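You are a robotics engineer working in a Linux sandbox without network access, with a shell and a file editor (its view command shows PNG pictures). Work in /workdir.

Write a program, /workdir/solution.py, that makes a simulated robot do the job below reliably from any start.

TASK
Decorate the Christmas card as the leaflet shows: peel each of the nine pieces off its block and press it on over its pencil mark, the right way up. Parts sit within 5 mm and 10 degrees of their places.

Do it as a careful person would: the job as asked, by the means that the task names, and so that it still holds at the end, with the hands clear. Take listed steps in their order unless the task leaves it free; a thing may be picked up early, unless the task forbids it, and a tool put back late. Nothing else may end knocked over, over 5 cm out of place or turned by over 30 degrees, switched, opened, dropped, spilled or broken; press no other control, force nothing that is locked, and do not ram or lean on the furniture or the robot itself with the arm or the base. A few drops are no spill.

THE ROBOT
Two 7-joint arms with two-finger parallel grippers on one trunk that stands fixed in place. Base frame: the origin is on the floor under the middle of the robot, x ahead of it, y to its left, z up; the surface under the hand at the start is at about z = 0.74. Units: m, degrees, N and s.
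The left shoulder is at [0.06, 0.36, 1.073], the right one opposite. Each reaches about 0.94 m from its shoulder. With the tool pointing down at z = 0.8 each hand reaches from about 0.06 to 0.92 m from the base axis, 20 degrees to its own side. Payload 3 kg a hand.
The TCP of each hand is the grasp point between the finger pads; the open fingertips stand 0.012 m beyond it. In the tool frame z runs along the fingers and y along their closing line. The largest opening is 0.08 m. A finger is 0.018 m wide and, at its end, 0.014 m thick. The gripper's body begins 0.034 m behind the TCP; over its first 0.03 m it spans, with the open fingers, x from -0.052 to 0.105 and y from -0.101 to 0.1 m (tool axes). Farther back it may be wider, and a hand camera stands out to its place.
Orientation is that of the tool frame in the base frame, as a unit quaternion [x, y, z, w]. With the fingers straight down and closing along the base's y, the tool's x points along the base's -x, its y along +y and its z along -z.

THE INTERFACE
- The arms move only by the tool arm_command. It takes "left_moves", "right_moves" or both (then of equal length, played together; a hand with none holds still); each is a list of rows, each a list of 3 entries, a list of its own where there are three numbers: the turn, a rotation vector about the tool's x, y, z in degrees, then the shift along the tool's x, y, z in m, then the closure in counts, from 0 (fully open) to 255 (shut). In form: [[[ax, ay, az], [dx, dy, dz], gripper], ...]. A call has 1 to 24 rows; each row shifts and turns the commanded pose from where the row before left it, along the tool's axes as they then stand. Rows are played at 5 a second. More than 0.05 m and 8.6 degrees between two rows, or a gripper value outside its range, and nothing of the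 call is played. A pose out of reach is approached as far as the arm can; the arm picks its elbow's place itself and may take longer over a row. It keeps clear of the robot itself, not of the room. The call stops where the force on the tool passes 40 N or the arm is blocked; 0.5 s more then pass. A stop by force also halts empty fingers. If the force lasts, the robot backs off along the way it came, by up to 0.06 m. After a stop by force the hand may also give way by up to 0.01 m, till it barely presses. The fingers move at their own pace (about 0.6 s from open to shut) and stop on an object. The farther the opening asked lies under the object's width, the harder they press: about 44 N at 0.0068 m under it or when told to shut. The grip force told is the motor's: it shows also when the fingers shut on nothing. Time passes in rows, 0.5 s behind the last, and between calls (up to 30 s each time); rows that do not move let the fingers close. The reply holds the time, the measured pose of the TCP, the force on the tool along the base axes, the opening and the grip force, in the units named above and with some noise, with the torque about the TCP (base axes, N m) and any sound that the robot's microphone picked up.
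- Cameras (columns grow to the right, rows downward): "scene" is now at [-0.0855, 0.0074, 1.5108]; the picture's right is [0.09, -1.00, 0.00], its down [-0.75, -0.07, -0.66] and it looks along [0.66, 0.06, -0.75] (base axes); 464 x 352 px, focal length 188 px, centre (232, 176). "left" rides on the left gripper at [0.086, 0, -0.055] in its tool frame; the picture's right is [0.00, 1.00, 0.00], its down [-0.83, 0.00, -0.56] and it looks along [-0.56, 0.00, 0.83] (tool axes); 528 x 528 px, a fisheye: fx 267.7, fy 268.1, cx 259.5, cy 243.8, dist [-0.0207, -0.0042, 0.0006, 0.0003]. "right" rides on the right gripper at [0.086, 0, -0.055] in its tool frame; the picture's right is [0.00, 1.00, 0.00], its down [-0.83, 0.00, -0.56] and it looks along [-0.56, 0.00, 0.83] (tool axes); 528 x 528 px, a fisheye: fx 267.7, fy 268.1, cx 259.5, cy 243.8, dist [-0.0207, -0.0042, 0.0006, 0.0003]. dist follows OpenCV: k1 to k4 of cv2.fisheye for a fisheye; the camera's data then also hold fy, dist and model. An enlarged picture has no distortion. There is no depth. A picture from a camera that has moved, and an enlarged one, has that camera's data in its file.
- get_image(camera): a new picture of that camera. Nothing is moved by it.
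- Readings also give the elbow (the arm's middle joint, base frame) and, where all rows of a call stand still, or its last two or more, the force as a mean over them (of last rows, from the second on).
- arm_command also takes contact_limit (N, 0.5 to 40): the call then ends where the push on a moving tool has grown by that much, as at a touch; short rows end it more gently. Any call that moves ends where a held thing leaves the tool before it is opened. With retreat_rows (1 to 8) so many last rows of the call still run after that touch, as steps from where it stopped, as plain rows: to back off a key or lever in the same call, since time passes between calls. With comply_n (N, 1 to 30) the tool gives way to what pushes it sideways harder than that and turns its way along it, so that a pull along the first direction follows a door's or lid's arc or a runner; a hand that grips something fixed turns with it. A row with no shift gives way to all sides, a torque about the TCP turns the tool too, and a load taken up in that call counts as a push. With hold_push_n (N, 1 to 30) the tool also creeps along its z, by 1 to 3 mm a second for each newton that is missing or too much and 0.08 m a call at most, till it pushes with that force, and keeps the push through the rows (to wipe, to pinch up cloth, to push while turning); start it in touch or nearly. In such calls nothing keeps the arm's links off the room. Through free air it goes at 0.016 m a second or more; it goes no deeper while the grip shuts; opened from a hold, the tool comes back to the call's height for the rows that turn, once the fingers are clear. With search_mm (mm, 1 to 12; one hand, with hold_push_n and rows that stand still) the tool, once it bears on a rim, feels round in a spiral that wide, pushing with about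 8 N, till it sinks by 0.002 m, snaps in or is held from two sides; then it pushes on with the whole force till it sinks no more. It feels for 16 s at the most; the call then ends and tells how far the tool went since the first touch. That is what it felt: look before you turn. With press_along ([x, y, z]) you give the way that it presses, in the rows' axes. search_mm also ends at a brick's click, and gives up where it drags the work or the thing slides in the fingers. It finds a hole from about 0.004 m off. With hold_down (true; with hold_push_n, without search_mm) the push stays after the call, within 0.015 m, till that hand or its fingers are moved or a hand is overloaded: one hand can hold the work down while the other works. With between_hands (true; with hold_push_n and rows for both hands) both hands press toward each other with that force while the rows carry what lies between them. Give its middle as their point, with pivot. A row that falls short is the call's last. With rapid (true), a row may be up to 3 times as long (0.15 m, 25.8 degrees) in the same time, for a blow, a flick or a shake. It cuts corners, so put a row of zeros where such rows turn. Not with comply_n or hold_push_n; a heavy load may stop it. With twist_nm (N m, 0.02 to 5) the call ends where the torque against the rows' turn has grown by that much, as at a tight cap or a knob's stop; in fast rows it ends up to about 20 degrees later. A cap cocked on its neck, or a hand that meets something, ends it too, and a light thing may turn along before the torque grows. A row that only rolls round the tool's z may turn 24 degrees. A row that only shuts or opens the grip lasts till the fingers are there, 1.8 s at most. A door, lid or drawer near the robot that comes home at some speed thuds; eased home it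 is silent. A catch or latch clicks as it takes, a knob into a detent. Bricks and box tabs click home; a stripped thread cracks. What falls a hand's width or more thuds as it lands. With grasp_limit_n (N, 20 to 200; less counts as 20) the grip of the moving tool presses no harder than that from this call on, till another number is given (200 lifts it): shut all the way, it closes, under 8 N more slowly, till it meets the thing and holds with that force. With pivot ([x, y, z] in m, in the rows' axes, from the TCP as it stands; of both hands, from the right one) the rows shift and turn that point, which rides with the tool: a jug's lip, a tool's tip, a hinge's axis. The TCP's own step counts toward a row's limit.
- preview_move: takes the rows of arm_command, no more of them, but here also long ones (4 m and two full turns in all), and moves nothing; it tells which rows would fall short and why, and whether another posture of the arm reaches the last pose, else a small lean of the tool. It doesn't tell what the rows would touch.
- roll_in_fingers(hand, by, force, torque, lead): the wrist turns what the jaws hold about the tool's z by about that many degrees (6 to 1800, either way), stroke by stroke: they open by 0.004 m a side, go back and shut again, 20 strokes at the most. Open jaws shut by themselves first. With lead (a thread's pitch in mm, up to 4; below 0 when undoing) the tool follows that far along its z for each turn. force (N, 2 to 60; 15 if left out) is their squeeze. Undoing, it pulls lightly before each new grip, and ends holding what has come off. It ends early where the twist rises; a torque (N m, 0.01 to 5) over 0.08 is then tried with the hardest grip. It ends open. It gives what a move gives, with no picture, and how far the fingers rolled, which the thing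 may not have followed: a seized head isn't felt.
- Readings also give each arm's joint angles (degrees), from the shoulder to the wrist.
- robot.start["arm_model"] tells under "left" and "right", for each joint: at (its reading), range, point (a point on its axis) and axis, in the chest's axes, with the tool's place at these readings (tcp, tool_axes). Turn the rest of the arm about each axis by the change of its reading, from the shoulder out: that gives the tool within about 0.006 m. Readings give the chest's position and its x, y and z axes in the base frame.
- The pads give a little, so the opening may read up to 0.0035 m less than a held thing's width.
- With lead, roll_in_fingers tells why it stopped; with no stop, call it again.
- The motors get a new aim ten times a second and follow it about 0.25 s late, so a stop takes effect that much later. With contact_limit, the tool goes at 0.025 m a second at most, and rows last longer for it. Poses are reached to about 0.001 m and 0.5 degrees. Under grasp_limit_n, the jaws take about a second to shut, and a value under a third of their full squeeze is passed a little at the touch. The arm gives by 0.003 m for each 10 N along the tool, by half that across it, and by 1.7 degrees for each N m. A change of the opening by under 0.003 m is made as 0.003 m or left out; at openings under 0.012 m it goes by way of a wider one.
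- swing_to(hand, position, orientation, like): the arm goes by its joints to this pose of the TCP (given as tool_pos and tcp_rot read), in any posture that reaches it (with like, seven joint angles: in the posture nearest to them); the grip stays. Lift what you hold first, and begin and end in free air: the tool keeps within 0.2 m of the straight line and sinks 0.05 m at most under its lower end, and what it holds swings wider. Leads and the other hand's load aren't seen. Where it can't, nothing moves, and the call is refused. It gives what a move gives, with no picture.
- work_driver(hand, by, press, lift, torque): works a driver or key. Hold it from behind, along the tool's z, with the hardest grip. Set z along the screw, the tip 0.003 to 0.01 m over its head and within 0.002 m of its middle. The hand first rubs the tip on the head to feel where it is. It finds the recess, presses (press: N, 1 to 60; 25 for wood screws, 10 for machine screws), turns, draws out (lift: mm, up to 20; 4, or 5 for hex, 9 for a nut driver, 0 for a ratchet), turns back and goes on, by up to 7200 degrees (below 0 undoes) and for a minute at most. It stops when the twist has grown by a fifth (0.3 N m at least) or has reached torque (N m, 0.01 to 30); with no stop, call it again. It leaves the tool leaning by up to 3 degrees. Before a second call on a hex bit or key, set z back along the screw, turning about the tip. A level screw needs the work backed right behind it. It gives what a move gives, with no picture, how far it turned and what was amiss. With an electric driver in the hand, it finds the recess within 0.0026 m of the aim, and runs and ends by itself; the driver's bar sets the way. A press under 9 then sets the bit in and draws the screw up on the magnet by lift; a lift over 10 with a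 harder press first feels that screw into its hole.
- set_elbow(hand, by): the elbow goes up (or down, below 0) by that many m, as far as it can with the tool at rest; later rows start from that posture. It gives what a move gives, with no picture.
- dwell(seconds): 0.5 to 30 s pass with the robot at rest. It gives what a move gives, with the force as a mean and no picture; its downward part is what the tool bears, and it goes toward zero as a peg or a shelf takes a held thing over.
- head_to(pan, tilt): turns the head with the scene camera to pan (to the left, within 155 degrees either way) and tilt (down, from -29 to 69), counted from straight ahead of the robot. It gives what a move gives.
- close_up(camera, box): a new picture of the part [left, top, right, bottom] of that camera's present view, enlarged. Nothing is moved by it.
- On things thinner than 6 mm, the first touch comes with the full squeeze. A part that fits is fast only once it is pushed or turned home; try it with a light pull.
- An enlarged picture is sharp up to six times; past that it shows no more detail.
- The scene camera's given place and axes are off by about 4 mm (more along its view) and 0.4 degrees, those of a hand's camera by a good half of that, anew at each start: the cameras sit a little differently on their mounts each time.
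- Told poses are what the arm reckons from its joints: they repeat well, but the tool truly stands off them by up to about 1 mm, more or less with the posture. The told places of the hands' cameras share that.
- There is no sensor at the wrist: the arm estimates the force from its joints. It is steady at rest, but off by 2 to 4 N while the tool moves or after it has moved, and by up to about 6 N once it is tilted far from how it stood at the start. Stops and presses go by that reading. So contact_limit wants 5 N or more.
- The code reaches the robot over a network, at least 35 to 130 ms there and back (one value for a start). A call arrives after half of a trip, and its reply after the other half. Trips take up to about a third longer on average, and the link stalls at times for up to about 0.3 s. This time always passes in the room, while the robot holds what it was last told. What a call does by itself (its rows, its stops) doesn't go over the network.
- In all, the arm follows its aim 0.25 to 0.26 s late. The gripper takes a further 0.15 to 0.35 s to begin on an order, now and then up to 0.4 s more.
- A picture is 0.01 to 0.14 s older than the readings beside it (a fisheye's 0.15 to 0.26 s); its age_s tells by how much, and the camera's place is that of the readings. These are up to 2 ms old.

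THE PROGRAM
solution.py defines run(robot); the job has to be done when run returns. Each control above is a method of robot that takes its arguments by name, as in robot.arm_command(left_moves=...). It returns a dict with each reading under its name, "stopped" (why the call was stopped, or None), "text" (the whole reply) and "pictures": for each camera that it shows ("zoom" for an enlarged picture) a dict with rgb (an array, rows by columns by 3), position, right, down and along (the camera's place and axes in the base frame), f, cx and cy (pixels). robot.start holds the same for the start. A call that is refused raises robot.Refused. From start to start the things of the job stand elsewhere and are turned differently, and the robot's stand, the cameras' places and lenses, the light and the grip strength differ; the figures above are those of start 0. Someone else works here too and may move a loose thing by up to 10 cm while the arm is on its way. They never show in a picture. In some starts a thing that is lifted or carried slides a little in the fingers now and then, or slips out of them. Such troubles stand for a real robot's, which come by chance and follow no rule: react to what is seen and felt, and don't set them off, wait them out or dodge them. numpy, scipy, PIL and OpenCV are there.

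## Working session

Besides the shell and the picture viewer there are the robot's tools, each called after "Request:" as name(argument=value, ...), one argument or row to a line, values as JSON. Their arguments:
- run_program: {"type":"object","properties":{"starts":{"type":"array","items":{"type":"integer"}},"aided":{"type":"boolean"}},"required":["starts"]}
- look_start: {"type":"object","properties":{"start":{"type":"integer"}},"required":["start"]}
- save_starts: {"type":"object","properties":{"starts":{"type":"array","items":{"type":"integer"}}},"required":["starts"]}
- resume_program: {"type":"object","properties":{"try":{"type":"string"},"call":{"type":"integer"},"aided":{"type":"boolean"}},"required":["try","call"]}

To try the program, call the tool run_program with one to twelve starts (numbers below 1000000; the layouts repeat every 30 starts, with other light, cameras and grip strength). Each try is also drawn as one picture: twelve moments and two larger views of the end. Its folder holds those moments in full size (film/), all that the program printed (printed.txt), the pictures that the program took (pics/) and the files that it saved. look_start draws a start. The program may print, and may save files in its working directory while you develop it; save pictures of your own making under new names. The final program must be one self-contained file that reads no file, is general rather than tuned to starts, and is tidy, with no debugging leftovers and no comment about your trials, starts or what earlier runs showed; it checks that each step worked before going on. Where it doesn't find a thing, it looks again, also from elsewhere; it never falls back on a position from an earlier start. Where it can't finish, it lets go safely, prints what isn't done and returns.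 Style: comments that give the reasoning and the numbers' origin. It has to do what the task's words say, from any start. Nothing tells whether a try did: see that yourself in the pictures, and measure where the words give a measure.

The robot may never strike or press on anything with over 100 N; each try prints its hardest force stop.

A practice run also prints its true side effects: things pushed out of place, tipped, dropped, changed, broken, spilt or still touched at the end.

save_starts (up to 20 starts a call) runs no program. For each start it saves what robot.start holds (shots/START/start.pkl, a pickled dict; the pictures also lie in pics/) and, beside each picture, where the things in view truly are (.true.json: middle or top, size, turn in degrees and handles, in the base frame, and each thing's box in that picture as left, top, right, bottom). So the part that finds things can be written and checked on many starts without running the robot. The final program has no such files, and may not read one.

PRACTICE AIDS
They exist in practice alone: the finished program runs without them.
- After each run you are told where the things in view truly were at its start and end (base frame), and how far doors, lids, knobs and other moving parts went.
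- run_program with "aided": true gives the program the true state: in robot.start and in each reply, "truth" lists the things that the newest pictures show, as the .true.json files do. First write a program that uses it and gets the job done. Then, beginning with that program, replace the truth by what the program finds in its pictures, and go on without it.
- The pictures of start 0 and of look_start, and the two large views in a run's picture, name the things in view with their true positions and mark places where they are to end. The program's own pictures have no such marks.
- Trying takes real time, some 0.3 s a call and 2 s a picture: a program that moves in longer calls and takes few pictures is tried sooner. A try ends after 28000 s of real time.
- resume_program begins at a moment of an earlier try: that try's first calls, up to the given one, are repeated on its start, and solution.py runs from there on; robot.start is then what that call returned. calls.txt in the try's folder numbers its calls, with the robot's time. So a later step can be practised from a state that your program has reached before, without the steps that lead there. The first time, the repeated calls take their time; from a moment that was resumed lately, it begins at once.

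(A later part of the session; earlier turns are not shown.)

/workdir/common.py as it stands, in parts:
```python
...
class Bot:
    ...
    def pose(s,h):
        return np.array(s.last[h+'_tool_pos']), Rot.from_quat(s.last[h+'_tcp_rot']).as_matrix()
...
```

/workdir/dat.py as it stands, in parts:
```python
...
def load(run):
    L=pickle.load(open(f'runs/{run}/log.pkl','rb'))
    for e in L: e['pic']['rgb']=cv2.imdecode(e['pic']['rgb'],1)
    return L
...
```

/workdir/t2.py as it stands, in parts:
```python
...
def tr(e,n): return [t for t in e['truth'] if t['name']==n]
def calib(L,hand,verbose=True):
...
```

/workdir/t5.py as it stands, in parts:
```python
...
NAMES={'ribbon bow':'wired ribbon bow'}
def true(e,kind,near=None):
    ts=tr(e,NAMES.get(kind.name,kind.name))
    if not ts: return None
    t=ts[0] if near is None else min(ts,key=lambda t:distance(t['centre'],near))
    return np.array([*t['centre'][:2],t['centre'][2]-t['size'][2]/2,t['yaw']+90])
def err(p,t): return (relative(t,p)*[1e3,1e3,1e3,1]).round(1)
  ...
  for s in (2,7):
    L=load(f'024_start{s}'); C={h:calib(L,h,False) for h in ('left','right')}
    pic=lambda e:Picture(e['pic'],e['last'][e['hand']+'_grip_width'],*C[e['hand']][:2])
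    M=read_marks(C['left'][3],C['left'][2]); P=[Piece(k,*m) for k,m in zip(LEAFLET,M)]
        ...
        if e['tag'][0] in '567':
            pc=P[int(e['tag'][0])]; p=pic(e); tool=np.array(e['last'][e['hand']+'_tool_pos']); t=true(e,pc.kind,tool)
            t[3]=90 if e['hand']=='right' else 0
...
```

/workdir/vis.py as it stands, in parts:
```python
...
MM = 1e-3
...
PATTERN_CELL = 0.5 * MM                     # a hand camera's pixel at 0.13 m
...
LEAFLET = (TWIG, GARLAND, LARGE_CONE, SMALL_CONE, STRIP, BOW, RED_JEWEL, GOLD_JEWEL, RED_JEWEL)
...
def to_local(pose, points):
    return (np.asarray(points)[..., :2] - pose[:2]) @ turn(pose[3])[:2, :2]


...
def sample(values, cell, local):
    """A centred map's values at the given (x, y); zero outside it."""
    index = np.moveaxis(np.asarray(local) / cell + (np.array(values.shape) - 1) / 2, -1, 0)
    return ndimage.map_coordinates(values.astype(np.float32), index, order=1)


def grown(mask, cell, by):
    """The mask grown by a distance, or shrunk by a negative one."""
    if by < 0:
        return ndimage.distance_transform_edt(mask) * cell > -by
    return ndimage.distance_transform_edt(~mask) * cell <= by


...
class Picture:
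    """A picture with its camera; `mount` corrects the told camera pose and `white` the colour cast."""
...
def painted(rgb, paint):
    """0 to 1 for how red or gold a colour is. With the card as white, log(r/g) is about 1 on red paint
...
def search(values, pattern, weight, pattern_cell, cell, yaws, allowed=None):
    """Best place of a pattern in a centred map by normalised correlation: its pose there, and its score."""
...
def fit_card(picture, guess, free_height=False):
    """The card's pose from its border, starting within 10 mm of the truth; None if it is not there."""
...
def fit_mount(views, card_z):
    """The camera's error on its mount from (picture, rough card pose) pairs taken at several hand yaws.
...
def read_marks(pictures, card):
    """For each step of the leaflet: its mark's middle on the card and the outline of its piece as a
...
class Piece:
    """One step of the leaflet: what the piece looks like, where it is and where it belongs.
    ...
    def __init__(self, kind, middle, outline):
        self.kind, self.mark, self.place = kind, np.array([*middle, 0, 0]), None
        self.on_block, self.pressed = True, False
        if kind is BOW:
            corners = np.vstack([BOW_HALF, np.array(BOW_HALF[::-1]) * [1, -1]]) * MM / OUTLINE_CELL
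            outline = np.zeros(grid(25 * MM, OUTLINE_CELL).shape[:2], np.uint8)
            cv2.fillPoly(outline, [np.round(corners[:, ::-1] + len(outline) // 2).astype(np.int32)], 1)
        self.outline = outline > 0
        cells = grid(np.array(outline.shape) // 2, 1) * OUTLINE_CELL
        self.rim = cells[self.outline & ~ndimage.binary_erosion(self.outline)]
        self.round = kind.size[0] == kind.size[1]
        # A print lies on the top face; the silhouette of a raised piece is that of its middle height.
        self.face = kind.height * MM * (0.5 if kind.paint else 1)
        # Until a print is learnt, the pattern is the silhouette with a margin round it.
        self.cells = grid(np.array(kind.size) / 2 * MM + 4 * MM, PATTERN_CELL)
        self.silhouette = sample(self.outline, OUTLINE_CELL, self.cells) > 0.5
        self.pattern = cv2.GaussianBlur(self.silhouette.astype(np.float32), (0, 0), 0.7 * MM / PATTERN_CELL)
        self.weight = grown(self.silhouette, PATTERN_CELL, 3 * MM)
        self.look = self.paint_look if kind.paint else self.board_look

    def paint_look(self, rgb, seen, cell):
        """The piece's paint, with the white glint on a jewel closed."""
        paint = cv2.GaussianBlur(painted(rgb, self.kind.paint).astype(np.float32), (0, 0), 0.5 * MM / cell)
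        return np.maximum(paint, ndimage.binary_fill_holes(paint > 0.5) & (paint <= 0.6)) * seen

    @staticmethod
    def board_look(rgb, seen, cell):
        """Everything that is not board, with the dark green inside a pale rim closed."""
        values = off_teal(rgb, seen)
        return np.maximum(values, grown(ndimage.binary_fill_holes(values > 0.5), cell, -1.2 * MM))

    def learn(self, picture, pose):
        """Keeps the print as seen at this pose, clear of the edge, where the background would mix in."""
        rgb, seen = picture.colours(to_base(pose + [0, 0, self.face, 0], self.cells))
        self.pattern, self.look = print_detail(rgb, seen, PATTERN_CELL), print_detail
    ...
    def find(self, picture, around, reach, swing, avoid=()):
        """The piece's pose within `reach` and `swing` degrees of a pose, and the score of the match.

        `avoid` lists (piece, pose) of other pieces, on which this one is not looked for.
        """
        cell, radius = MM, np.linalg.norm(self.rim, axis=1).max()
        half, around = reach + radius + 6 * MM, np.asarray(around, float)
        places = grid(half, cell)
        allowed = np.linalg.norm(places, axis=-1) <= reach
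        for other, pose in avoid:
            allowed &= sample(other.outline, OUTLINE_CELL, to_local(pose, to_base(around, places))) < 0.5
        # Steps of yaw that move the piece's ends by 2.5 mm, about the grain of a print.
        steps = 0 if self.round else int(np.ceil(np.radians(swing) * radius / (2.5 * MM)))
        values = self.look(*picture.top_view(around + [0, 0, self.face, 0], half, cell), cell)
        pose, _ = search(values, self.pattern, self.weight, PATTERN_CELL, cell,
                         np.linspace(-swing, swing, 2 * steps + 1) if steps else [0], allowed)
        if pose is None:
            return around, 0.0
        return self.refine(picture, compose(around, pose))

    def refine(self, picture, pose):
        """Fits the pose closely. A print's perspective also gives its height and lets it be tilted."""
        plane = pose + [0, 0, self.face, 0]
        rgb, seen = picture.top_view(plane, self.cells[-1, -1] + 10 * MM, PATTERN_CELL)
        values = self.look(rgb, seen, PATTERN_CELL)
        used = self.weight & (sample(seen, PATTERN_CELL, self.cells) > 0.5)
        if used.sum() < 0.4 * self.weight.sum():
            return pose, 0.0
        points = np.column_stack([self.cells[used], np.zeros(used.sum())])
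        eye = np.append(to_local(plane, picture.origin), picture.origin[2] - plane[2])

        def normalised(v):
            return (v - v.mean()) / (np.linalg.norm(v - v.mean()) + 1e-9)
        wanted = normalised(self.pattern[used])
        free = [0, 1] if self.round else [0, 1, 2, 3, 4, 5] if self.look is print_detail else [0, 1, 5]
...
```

```bash
cd /workdir && cat > t6.py <<'EOF'
from t2 import *
for s in (2,7):
    L=load(f'025_start{s}')
    for hand in ('right','left'):
        E=[e for e in L if e['hand']==hand]; c=np.array([*tr(E[0],'card blank')[0]['centre'][:2],0.761,0]); V={}
        print(s,hand)
        for e in E:
            p=Picture(e['pic'],0.08); f=fit_card(p,c+[0.004,-0.003,0,2],True); V[e['tag']]=(p,f)
            print('  ',e['tag'],e['pic'].get('age_s'),((f-c)*[1e3,1e3,1e3,1]).round(1),(np.array(e['pic']['position'])*1e3).round(1),end='\n' if e['tag'][-1]=='c' else '')
        for tags in (['cal0a','cal1a','cal2a'],['cal0c','cal1c','cal2c'],['low0c','low90c','top0c','top90c'],['low0c','top90c'],[t for t in V if t[-1]=='c']):
            m,card,rms=fit_mount([V[t] for t in tags],0.761)
            errs=[((fit_card(Picture(V[t][0].data,0.08,m),c)-c)*1e3)[:2].round(1).tolist() for t in V if t[-1]=='c']
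            print('  ',len(tags),tags[0],m[:3]*1e3,np.degrees(m[3:]),'err',(card-c)*[1e3,1e3,1e3,1],round(rms*1e3,2),errs)
EOF
python t6.py; cat runs/025_start2/pics/$(ls runs/025_start2/pics | grep json | sed -n 5p)
```

```text
2 right
   cal0a 0.228 [-0.2  3.2  3.3 -0.2] [412.1   9.5 930.6]   cal0b 0.203 [-1.8  2.   3.  -0.3] [411.6   9.2 930.2]   cal0c 0.212 [-1.8  2.   2.9 -0.3] [411.6   9.2 930.2]
   cal1a 0.222 [-2.2 -0.8  2.9 -0.3] [400.5 -51.3 875.3]   cal1b 0.208 [-2.3 -0.6  2.9 -0.3] [400.6 -51.2 875.5]   cal1c 0.204 [-2.3 -0.6  2.8 -0.3] [400.6 -51.2 875.4]
   cal2a 0.214 [-1.5 -3.2  2.6 -0.5] [460.9 -40.4 931. ]   cal2b 0.199 [-1.2 -2.7  3.1 -0.2] [460.5 -40.3 930.8]   cal2c 0.209 [-1.2 -2.7  3.1 -0.2] [460.5 -40.3 930.8]
   low0a 0.221 [-1.7  1.7  3.1 -0.2] [375.7   9.9 865.9]   low0b 0.206 [-1.9  1.8  3.  -0.3] [375.8   9.7 866. ]   low0c 0.215 [-1.8  1.8  3.  -0.3] [375.8   9.7 866. ]
   low90a 0.227 [-1.2 -2.8  3.  -0.4] [461.4 -76.1 865.9]   low90b 0.203 [-1.1 -2.8  3.1 -0.3] [461.2 -76.  865.9]   low90c 0.212 [-1.1 -2.8  3.1 -0.3] [461.2 -76.  865.8]
   top0a 0.214 [-1.8  2.2  3.2 -0.3] [441.4   9.1 881.4]   top0b 0.223 [-2.1  2.2  3.  -0.3] [441.3   9.  881.4]   top0c 0.199 [-2.   2.2  3.  -0.3] [441.3   9.  881.4]
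   top90a 0.212 [-1.4 -2.7  2.8 -0.3] [460.7 -10.7 881.6]   top90b 0.23 [-1.5 -2.6  2.9 -0.2] [460.6 -10.7 881.6]   top90c 0.216 [-1.4 -2.7  2.9 -0.2] [460.7 -10.7 881.6]
   3 cal0a [-3.18  1.5   4.  ] [ 0.23  0.04 -0.62] err [ 2.4  -0.69  0.    0.24] 0.32 [[0.9, -1.8], [2.0, -0.9], [2.7, 0.2], [1.1, -1.4], [2.2, 0.3], [1.0, -1.6], [2.7, 0.3]]
   3 cal0c [-1.6   0.34  3.87] [-0.07 -0.04 -0.22] err [ 0.85 -0.02  0.   -0.09] 0.17 [[0.9, 0.0], [0.8, -0.1], [0.9, 0.0], [0.9, 0.0], [0.7, -0.1], [0.7, 0.2], [0.7, -0.0]]
   4 low0c [-1.9   0.69  4.  ] [ 0.03  0.03 -0.27] err [0.85 0.01 0.   0.  ] 0.22 [[0.9, -0.1], [0.9, -0.1], [0.9, 0.1], [0.9, -0.0], [0.8, -0.0], [0.7, 0.1], [0.9, 0.1]]
   2 low0c [-1.69  0.49  3.84] [ 0.03 -0.1  -0.04] err [ 0.68 -0.16  0.   -0.25] 0.26 [[0.6, -0.1], [0.8, -0.4], [0.9, -0.2], [0.7, -0.2], [0.9, -0.3], [0.5, 0.2], [0.7, -0.2]]
   7 cal0c [-1.97  0.6   3.96] [ 0.    0.07 -0.28] err [ 0.84 -0.01  0.    0.02] 0.19 [[0.9, -0.1], [0.8, -0.1], [0.9, 0.0], [0.9, -0.0], [0.7, -0.0], [0.7, 0.1], [0.8, 0.0]]
2 left
   cal0a 0.193 [ 4.1  1.  -3.5  0.1] [409.9   9.6 929.6]   cal0b 0.168 [ 4.1  0.9 -3.4  0.1] [409.9   9.7 929.7]   cal0c 0.167 [ 4.1  0.9 -3.4  0.1] [409.9   9.7 929.7]
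   cal1a 0.187 [ 3.2 -2.5 -3.2  0.3] [399.1  70.3 874.2]   cal1b 0.186 [ 3.2 -2.4 -3.2  0.1] [399.   70.1 874.5]   cal1c 0.162 [ 3.2 -2.4 -3.1  0.1] [399.   70.1 874.5]
   cal2a 0.162 [-1.3 -4.9 -3.8  0. ] [459.8  60.1 930.4]   cal2b 0.171 [-0.1 -4.4 -3.5  0.1] [459.4  60.  930.1]   cal2c 0.18 [-0.1 -4.4 -3.5  0.1] [459.4  60.  930.1]
   low0a 0.182 [ 3.9  1.3 -3.6 -0. ] [374.2  10.7 864.3]   low0b 0.181 [ 3.9  1.2 -3.5  0.1] [374.2  10.7 864.4]   low0c 0.167 [ 3.9  1.2 -3.5  0.1] [374.2  10.7 864.4]
   low90a 0.189 [ 0.3 -4.1 -3.2  0.3] [459.4  95.7 864.9]   low90b 0.184 [ 0.3 -4.2 -3.3  0.1] [459.3  95.7 864.9]   low90c 0.194 [ 0.3 -4.2 -3.3  0.1] [459.3  95.7 864.9]
   top0a 0.173 [ 4.1  1.4 -3.9  0. ] [439.5  10.4 880.6]   top0b 0.171 [ 4.1  1.3 -3.8  0. ] [439.5  10.4 880.7]   top0c 0.181 [ 4.1  1.3 -3.8  0.1] [439.5  10.4 880.7]
   top90a 0.193 [-0.1 -4.5 -3.8  0.1] [458.8  29.8 880.5]   top90b 0.169 [-0.1 -4.5 -3.7  0.1] [458.7  29.8 880.5]   top90c 0.178 [-0.1 -4.5 -3.7  0.1] [458.7  29.8 880.5]
   3 cal0a [-0.34 -2.21 -5.82] [ 0.13 -0.2   0.66] err [-1.39  0.71  0.   -0.55] 0.29 [[-1.4, 0.6], [-1.1, 0.7], [-0.3, 1.2], [-1.6, 0.4], [-0.5, 1.1], [-1.7, 1.2], [-0.1, 1.0]]
   3 cal0c [-0.55 -1.49 -5.29] [ 0.15 -0.03  0.12] err [-0.58  0.34  0.   -0.03] 0.19 [[-0.6, 0.4], [-0.5, 0.3], [-0.6, 0.4], [-0.9, 0.7], [-0.3, 0.3], [-0.9, 0.8], [-0.6, 0.2]]
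   4 low0c [-0.73 -1.48 -5.62] [ 0.16 -0.1   0.09] err [-0.89  0.33  0.   -0.05] 0.2 [[-0.8, -0.1], [-0.8, 0.0], [-1.1, 0.5], [-0.9, 0.3], [-0.7, 0.4], [-0.9, 0.4], [-1.0, 0.3]]
   2 low0c [-0.81 -1.68 -5.76] [ 0.12 -0.02  0.01] err [-0.94  0.41  0.    0.06] 0.19 [[-0.8, 0.0], [-0.8, 0.2], [-1.0, 0.6], [-0.9, 0.4], [-0.5, 0.5], [-0.9, 0.4], [-1.0, 0.4]]
   7 cal0c [-0.98 -1.4  -5.49] [0.18 0.02 0.14] err [-0.76  0.29  0.   -0.03] 0.22 [[-0.7, 0.1], [-0.7, 0.1], [-0.8, 0.5], [-0.9, 0.4], [-0.6, 0.3], [-0.8, 0.5], [-0.8, 0.2]]
7 right
   cal0a 0.213 [-1.3  0.3  1.5  0.1] [460.4 -90.  930.8]   cal0b 0.2 [-2.6  0.1  0.8 -0.1] [460.7 -90.3 930.6]   cal0c 0.214 [-2.6  0.1  0.9 -0.1] [460.7 -90.3 930.6]
   cal1a 0.215 [-2.7 -2.8  0.9 -0.3] [ 449.9 -151.2  874.9]   cal1b 0.219 [-2.7 -2.8  1.  -0. ] [ 449.7 -150.8  875. ]   cal1c 0.223 [-2.6 -2.8  1.1 -0.1] [ 449.7 -150.8  875. ]
   cal2a 0.214 [-0.3 -4.9  0.8 -0.1] [ 510.7 -140.6  930.8]   cal2b 0.218 [-0.5 -4.3  0.9 -0. ] [ 510.5 -140.4  930.8]   cal2c 0.198 [-0.5 -4.3  0.9 -0. ] [ 510.5 -140.4  930.8]
   low0a 0.213 [-2.9 -0.   0.9  0.2] [424.6 -90.9 865.5]   low0b 0.193 [-2.8  0.1  0.9  0. ] [424.7 -90.9 865.5]   low0c 0.217 [-2.8  0.1  0.9  0. ] [424.7 -90.9 865.5]
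   low90a 0.209 [-0.7 -4.3  1.  -0.1] [ 510.3 -176.   865.3]   low90b 0.222 [-0.7 -4.4  0.9 -0. ] [ 510.2 -176.1  865.2]   low90c 0.193 [-0.7 -4.4  0.9 -0. ] [ 510.2 -176.1  865.2]
   top0a 0.218 [-2.8 -0.   1.  -0. ] [490.5 -91.2 881.5]   top0b 0.198 [-2.9  0.   1.  -0. ] [490.5 -91.2 881.5]   top0c 0.212 [-2.9 -0.1  0.9 -0. ] [490.5 -91.3 881.5]
   top90a 0.204 [-0.6 -3.6  0.9 -0. ] [ 510.5 -109.4  881.4]   top90b 0.207 [-0.6 -3.8  0.8 -0.1] [ 510.4 -109.3  881.4]   top90c 0.211 [-0.6 -3.8  0.8 -0.1] [ 510.4 -109.3  881.4]
   3 cal0a [-1.08  3.18  2.68] [ 0.29 -0.52  0.54] err [ 1.75 -1.85  0.   -0.81] 0.39 [[0.6, -2.0], [1.5, -2.1], [1.6, -1.1], [0.6, -2.3], [1.7, -0.9], [0.6, -1.7], [1.1, -0.3]]
   3 cal0c [-1.04  2.62  2.74] [ 0.12 -0.02 -0.06] err [ 0.65 -1.08  0.   -0.02] 0.16 [[0.7, -1.1], [0.6, -1.1], [0.6, -1.0], [0.6, -1.0], [0.4, -1.0], [0.5, -1.2], [0.5, -0.4]]
   4 low0c [-1.25  2.15  2.44] [0.03 0.04 0.15] err [ 0.3  -0.99  0.   -0.15] 0.24 [[0.5, -0.8], [0.4, -1.3], [0.4, -1.3], [0.3, -1.0], [0.3, -1.2], [0.3, -1.0], [0.3, -0.7]]
   2 low0c [-1.12  2.07  2.39] [0.03 0.07 0.07] err [ 0.21 -0.78  0.   -0.05] 0.25 [[0.4, -0.7], [0.2, -1.3], [0.3, -1.4], [0.2, -0.8], [0.1, -1.3], [0.2, -0.9], [0.2, -0.8]]
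   7 cal0c [-1.19  2.29  2.55] [0.05 0.02 0.05] err [ 0.47 -1.05  0.   -0.09] 0.24 [[0.6, -1.0], [0.5, -1.2], [0.5, -1.2], [0.4, -1.0], [0.4, -1.1], [0.4, -1.1], [0.4, -0.6]]
7 left
   cal0a 0.208 [-0.2  0.1 -2.4 -0. ] [459.8 -88.8 930. ]   cal0b 0.199 [-0.3  0.1 -2.4 -0. ] [459.8 -88.7 930.1]   cal0c 0.213 [-0.4  0.1 -2.4 -0.1] [459.7 -88.7 930.1]
   cal1a 0.203 [ 0.  -0.4 -1.6  0.1] [449.  -28.5 874.3]   cal1b 0.207 [-0.1 -0.  -2.2 -0. ] [448.9 -28.6 874.4]   cal1c 0.211 [-0.1 -0.  -2.2 -0. ] [448.9 -28.6 874.4]
   cal2a 0.212 [-0.3  0.  -3.1  0.1] [509.9 -39.3 930.3]   cal2b 0.203 [-0.2 -0.3 -2.4  0. ] [509.6 -39.4 930.1]   cal2c 0.207 [-0.2 -0.3 -2.4  0. ] [509.6 -39.4 930.1]
   low0a 0.221 [-0.1  0.3 -2.7  0.3] [424.1 -89.  864.1]   low0b 0.202 [-0.1  0.2 -2.4  0. ] [424.1 -88.9 864.3]   low0c 0.229 [-0.2  0.1 -2.4  0. ] [424.  -89.  864.3]
   low90a 0.21 [ 0.  -0.  -2.4  0.1] [509.5  -3.2 864.2]   low90b 0.214 [-0.1 -0.  -2.3 -0.1] [509.3  -3.3 864.3]   low90c 0.205 [-0.1 -0.  -2.2 -0.1] [509.3  -3.3 864.3]
   top0a 0.229 [-0.1  0.3 -2.2 -0.1] [490.  -88.8 881.2]   top0b 0.21 [-0.3  0.  -2.3 -0. ] [490.  -88.8 881.2]   top0c 0.224 [-0.3  0.1 -2.3 -0. ] [490.  -88.8 881.2]
   top90a 0.212 [-0.1 -0.3 -2.3  0. ] [509.8 -69.4 881. ]   top90b 0.203 [-0.1 -0.3 -2.3 -0. ] [509.7 -69.4 881.1]   top90c 0.207 [-0.1 -0.3 -2.3 -0. ] [509.7 -69.4 881.1]
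   3 cal0a [ 0.44  1.1  -1.75] [-0.01 -0.07 -0.14] err [-0.11 -0.    0.    0.16] 0.49 [[-0.5, 0.1], [-0.0, 0.2], [-0.2, -0.1], [-0.4, 0.3], [0.1, 0.2], [-0.5, 0.2], [-0.0, -0.3]]
   3 cal0c [-0.17  1.18 -1.92] [ 0.   -0.04  0.05] err [-0.45 -0.15  0.   -0.08] 0.17 [[-0.5, -0.2], [-0.3, -0.2], [-0.5, -0.1], [-0.4, -0.2], [-0.4, 0.1], [-0.4, -0.1], [-0.3, -0.2]]
   4 low0c [-0.1   1.17 -2.01] [-0.02 -0.05 -0.01] err [-0.35 -0.15  0.   -0.02] 0.18 [[-0.5, -0.2], [-0.3, -0.2], [-0.5, -0.2], [-0.3, -0.1], [-0.4, 0.0], [-0.3, -0.2], [-0.3, -0.3]]
   2 low0c [-0.33  1.01 -2.06] [-0.06  0.01  0.01] err [-0.38 -0.2   0.    0.01] 0.18 [[-0.5, -0.2], [-0.3, -0.2], [-0.5, -0.1], [-0.4, -0.2], [-0.4, 0.1], [-0.4, -0.2], [-0.4, -0.2]]
   7 cal0c [-0.2   1.19 -1.97] [-0.01 -0.02  0.01] err [-0.39 -0.16  0.   -0.03] 0.18 [[-0.5, -0.2], [-0.3, -0.2], [-0.5, -0.2], [-0.3, -0.2], [-0.4, 0.0], [-0.4, -0.2], [-0.3, -0.2]]
{"position": [0.4116, 0.0092, 0.9302], "right": [-0.0012, 1.0, 0.0003], "down": [0.8271, 0.0008, 0.5621], "along": [0.5621, 0.0009, -0.8271], "f": 267.7, "cx": 259.5, "cy": 243.8, "fy": 268.1, "dist": [-0.0207, -0.0042, 0.0006, 0.0003], "model": "fisheye", "age_s": 0.203}
```

```bash
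cd /workdir && python - <<'EOF'
s=open('src/c_piece.py').read()
s=s.replace('''        # A print lies on the top face; the silhouette of a raised piece is that of its middle height.
        self.face = kind.height * MM * (0.5 if kind.paint else 1)
''','''        # A print lies on the top face. A raised piece is measured by its near edges, at its foot.
        self.face = 0.5 * MM if kind.paint else kind.height * MM
''')
s=s.replace('''    def paint_look(self, rgb, seen, cell):
        """The piece's paint, with the white glint on a jewel closed."""
        paint = cv2.GaussianBlur(painted(rgb, self.kind.paint).astype(np.float32), (0, 0), 0.5 * MM / cell)
        return np.maximum(paint, ndimage.binary_fill_holes(paint > 0.5) & (paint <= 0.6)) * seen
''','''    def paint_look(self, rgb, seen, cell):
        return cv2.GaussianBlur(painted(rgb, self.kind.paint).astype(np.float32), (0, 0), 0.5 * MM / cell) * seen

    def telling(self, picture, pose):
        """The pattern's cells that count from this camera: not what a raised piece's body may cover
        behind its foot, nor its top, where the light glints."""
        if not self.kind.paint:
            return self.weight
        lean = to_local(pose, picture.origin) * self.kind.height * MM / (pose[2] - picture.origin[2])
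        body = np.any([sample(self.silhouette, PATTERN_CELL, self.cells - share * lean) > 0.5
                       for share in (0.25, 0.5, 0.75, 1)], axis=0)
        top = sample(grown(self.silhouette, PATTERN_CELL, -2.5 * MM), PATTERN_CELL, self.cells - 0.9 * lean) > 0.5
        return self.weight & (self.silhouette | ~body) & ~top
''')
s=s.replace("search(values, self.pattern, self.weight, PATTERN_CELL, cell,","search(values, self.pattern, self.telling(picture, around), PATTERN_CELL, cell,")
s=s.replace("used = self.weight & (sample(seen","used = self.telling(picture, pose) & (sample(seen")
s=s.replace("if used.sum() < 0.4 * self.weight.sum():","if used.sum() < 0.25 * self.weight.sum():")
open('src/c_piece.py','w').write(s)
EOF
cat src/a_head.py src/b_vision.py src/c_piece.py > vis.py
cat > t7.py <<'EOF'
from t5 import *
for s in (1,2,6,7):
    L=load(f'024_start{s}'); C={h:calib(L,h,False) for h in ('left','right')}
    if s in (2,7):
        L2=load(f'025_start{s}')
        for h in C:
            E=[e for e in L2 if e['hand']==h and e['tag'][-1]=='c']; c=np.array([*tr(E[0],'card blank')[0]['centre'][:2],0.761,0])
            V=[(Picture(e['pic'],0.08),fit_card(Picture(e['pic'],0.08),c,True)) for e in E]
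            C[h]=(fit_mount(V,0.761)[0],)+C[h][1:]
    pic=lambda e:Picture(e['pic'],e['last'][e['hand']+'_grip_width'],*C[e['hand']][:2])
    M=read_marks(C['left'][3],C['left'][2]); P=[Piece(k,*m) for k,m in zip(LEAFLET,M)]
    print('START',s)
    for e in L:
        if e['tag'].startswith('learn'):
            pc=[q for q in P if NAMES.get(q.kind.name,q.kind.name)==e['tag'][6:]][0]
            if not pc.kind.paint: continue
            p=pic(e); t=true(e,pc.kind,p.origin); g=np.array([t[0]+0.003,t[1]-0.002,0.759,0])
            q,sc=pc.find(p,g,0.012,90)
            print('  ',e['tag'],err(q,t)[[0,1,3]],round(sc,2),end='')
    print()
    for e in L:
        if e['tag'][0] in '5678':
            pc=P[int(e['tag'][0])]; p=pic(e); tool=np.array(e['last'][e['hand']+'_tool_pos']); t=true(e,pc.kind,tool)
            if t is None: continue
            g=t+[0.003,-0.002,0,5]; t0=time.process_time()
            q,sc=pc.find(p,g,0.010,20); print('  ',e['tag'].ljust(8),pc.kind.name.ljust(12),str(err(q,t)[[0,1,3]]).ljust(18),round(sc,2),end='\n' if e['tag'][2:] in('after','lost') else '')
EOF
python t7.py
```

```text
START 1
   learn red jewel [-0.3  0.1  0. ] 0.98   learn red jewel [-0.9 -0.4  0. ] 0.97   learn gold jewel [-1.7  1.2  0. ] 0.96   learn wired ribbon bow [-0.9 -0.4  0.7] 0.95
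   5 above  ribbon bow   [1.2 1.  0.4]      0.94   5 hover  ribbon bow   [0.5 1.7 0.9]      0.77   5 after  ribbon bow   [1.3 1.6 0.7]      0.97
   6 above  red jewel    [-1.4 -1.2  5. ]   0.88   6 hover  red jewel    [-3.2  3.2  5. ]   0.52   6 after  red jewel    [-1.4 -1.1  5. ]   0.85
   7 above  gold jewel   [-1.1  0.7  5. ]   0.76   7 hover  gold jewel   [-0.7 -0.9  5. ]   0.95   7 lost   gold jewel   [-0.8 -0.3  5. ]   0.83
   8 above  red jewel    [-1.  -0.7  5. ]   0.84   8 hover  red jewel    [-0.1 -1.2  5. ]   0.98   8 lost   red jewel    [-0.5 -1.   5. ]   0.9
START 2
   learn red jewel [2.4 1.1 0. ] 0.99   learn red jewel [0.8 0.6 0. ] 0.98   learn gold jewel [0.9 0.6 0. ] 0.98   learn wired ribbon bow [-1.7 -0.1 -0.5] 0.96
   5 above  ribbon bow   [ 0.5  0.1 -0.5]   0.95   5 hover  ribbon bow   [-0.   0.  -0.1]   0.78   5 after  ribbon bow   [ 0.5 -0.4 -0.7]   0.96
   6 above  red jewel    [ 0.9 -0.9  5. ]   0.81   6 hover  red jewel    [ 0.7 -1.1  5. ]   0.51   6 after  red jewel    [1.1 0.1 5. ]      0.87
   7 above  gold jewel   [ 1.1 -0.1  5. ]   0.75   7 hover  gold jewel   [ 2. -2.  5.]      0.42   7 after  gold jewel   [ 0.9 -0.9  5. ]   0.81
   8 above  red jewel    [1.7 1.2 5. ]      0.81   8 hover  red jewel    [1.8 0.4 5. ]      0.49   8 after  red jewel    [ 0.3 -0.9  5. ]   0.87
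START 6
   learn red jewel [-0.6  0.7  0. ] 1.0   learn red jewel [-0.3  0.1  0. ] 1.0   learn gold jewel [-0.5  0.5  0. ] 0.98   learn wired ribbon bow [-0.2 -0.6 -0.4] 0.95
   5 above  ribbon bow   [ 0.4 -0.1 -0.3]   0.94   5 hover  ribbon bow   [ 1.1  0.1 -0.5]   0.8   5 after  ribbon bow   [ 1.9 -0.1 -0.7]   0.96
   6 above  red jewel    [ 0.9 -0.1  5. ]   0.87   6 hover  red jewel    [2.9 1.1 5. ]      0.41   6 after  red jewel    [ 0.  -0.1  5. ]   0.89
   7 above  gold jewel   [1.2 0.1 5. ]      0.79   7 hover  gold jewel   [ 1.1 -3.   5. ]   0.46   7 after  gold jewel   [0.5 0.1 5. ]      0.83
   8 above  red jewel    [ 0.2 -0.9  5. ]   0.82   8 hover  red jewel    [1.4 5.9 5. ]      0.41   8 after  red jewel    [ 0.6 -0.4  5. ]   0.9
START 7
   learn red jewel [ 0.8 -1.2  0. ] 0.98   learn red jewel [ 0.5 -1.   0. ] 0.99   learn gold jewel [ 0.4 -0.9  0. ] 0.98   learn wired ribbon bow [-0.9  0.  -0.1] 0.95
   5 above  ribbon bow   [ 0.5 -1.  -0.5]   0.95   5 hover  ribbon bow   [ 0.  -0.1 -0.4]   0.74   5 after  ribbon bow   [ 0.8 -0.5 -0.9]   0.96
   6 above  red jewel    [ 0.1 -1.6  5. ]   0.92   6 hover  red jewel    [ 1.1 -1.7  5. ]   0.55   6 after  red jewel    [ 0.7 -0.5  5. ]   0.92
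   7 above  gold jewel   [ 1.1 -1.9  5. ]   0.88   7 hover  gold jewel   [ 0.2 -2.1  5. ]   0.95   7 lost   gold jewel   [-0.6 -2.6  5. ]   0.92
   8 above  red jewel    [-0.1 -0.1  5. ]   0.93   8 hover  red jewel    [ 1.  -2.2  5. ]   0.55   8 after  red jewel    [-0.3 -1.   5. ]   0.94
```

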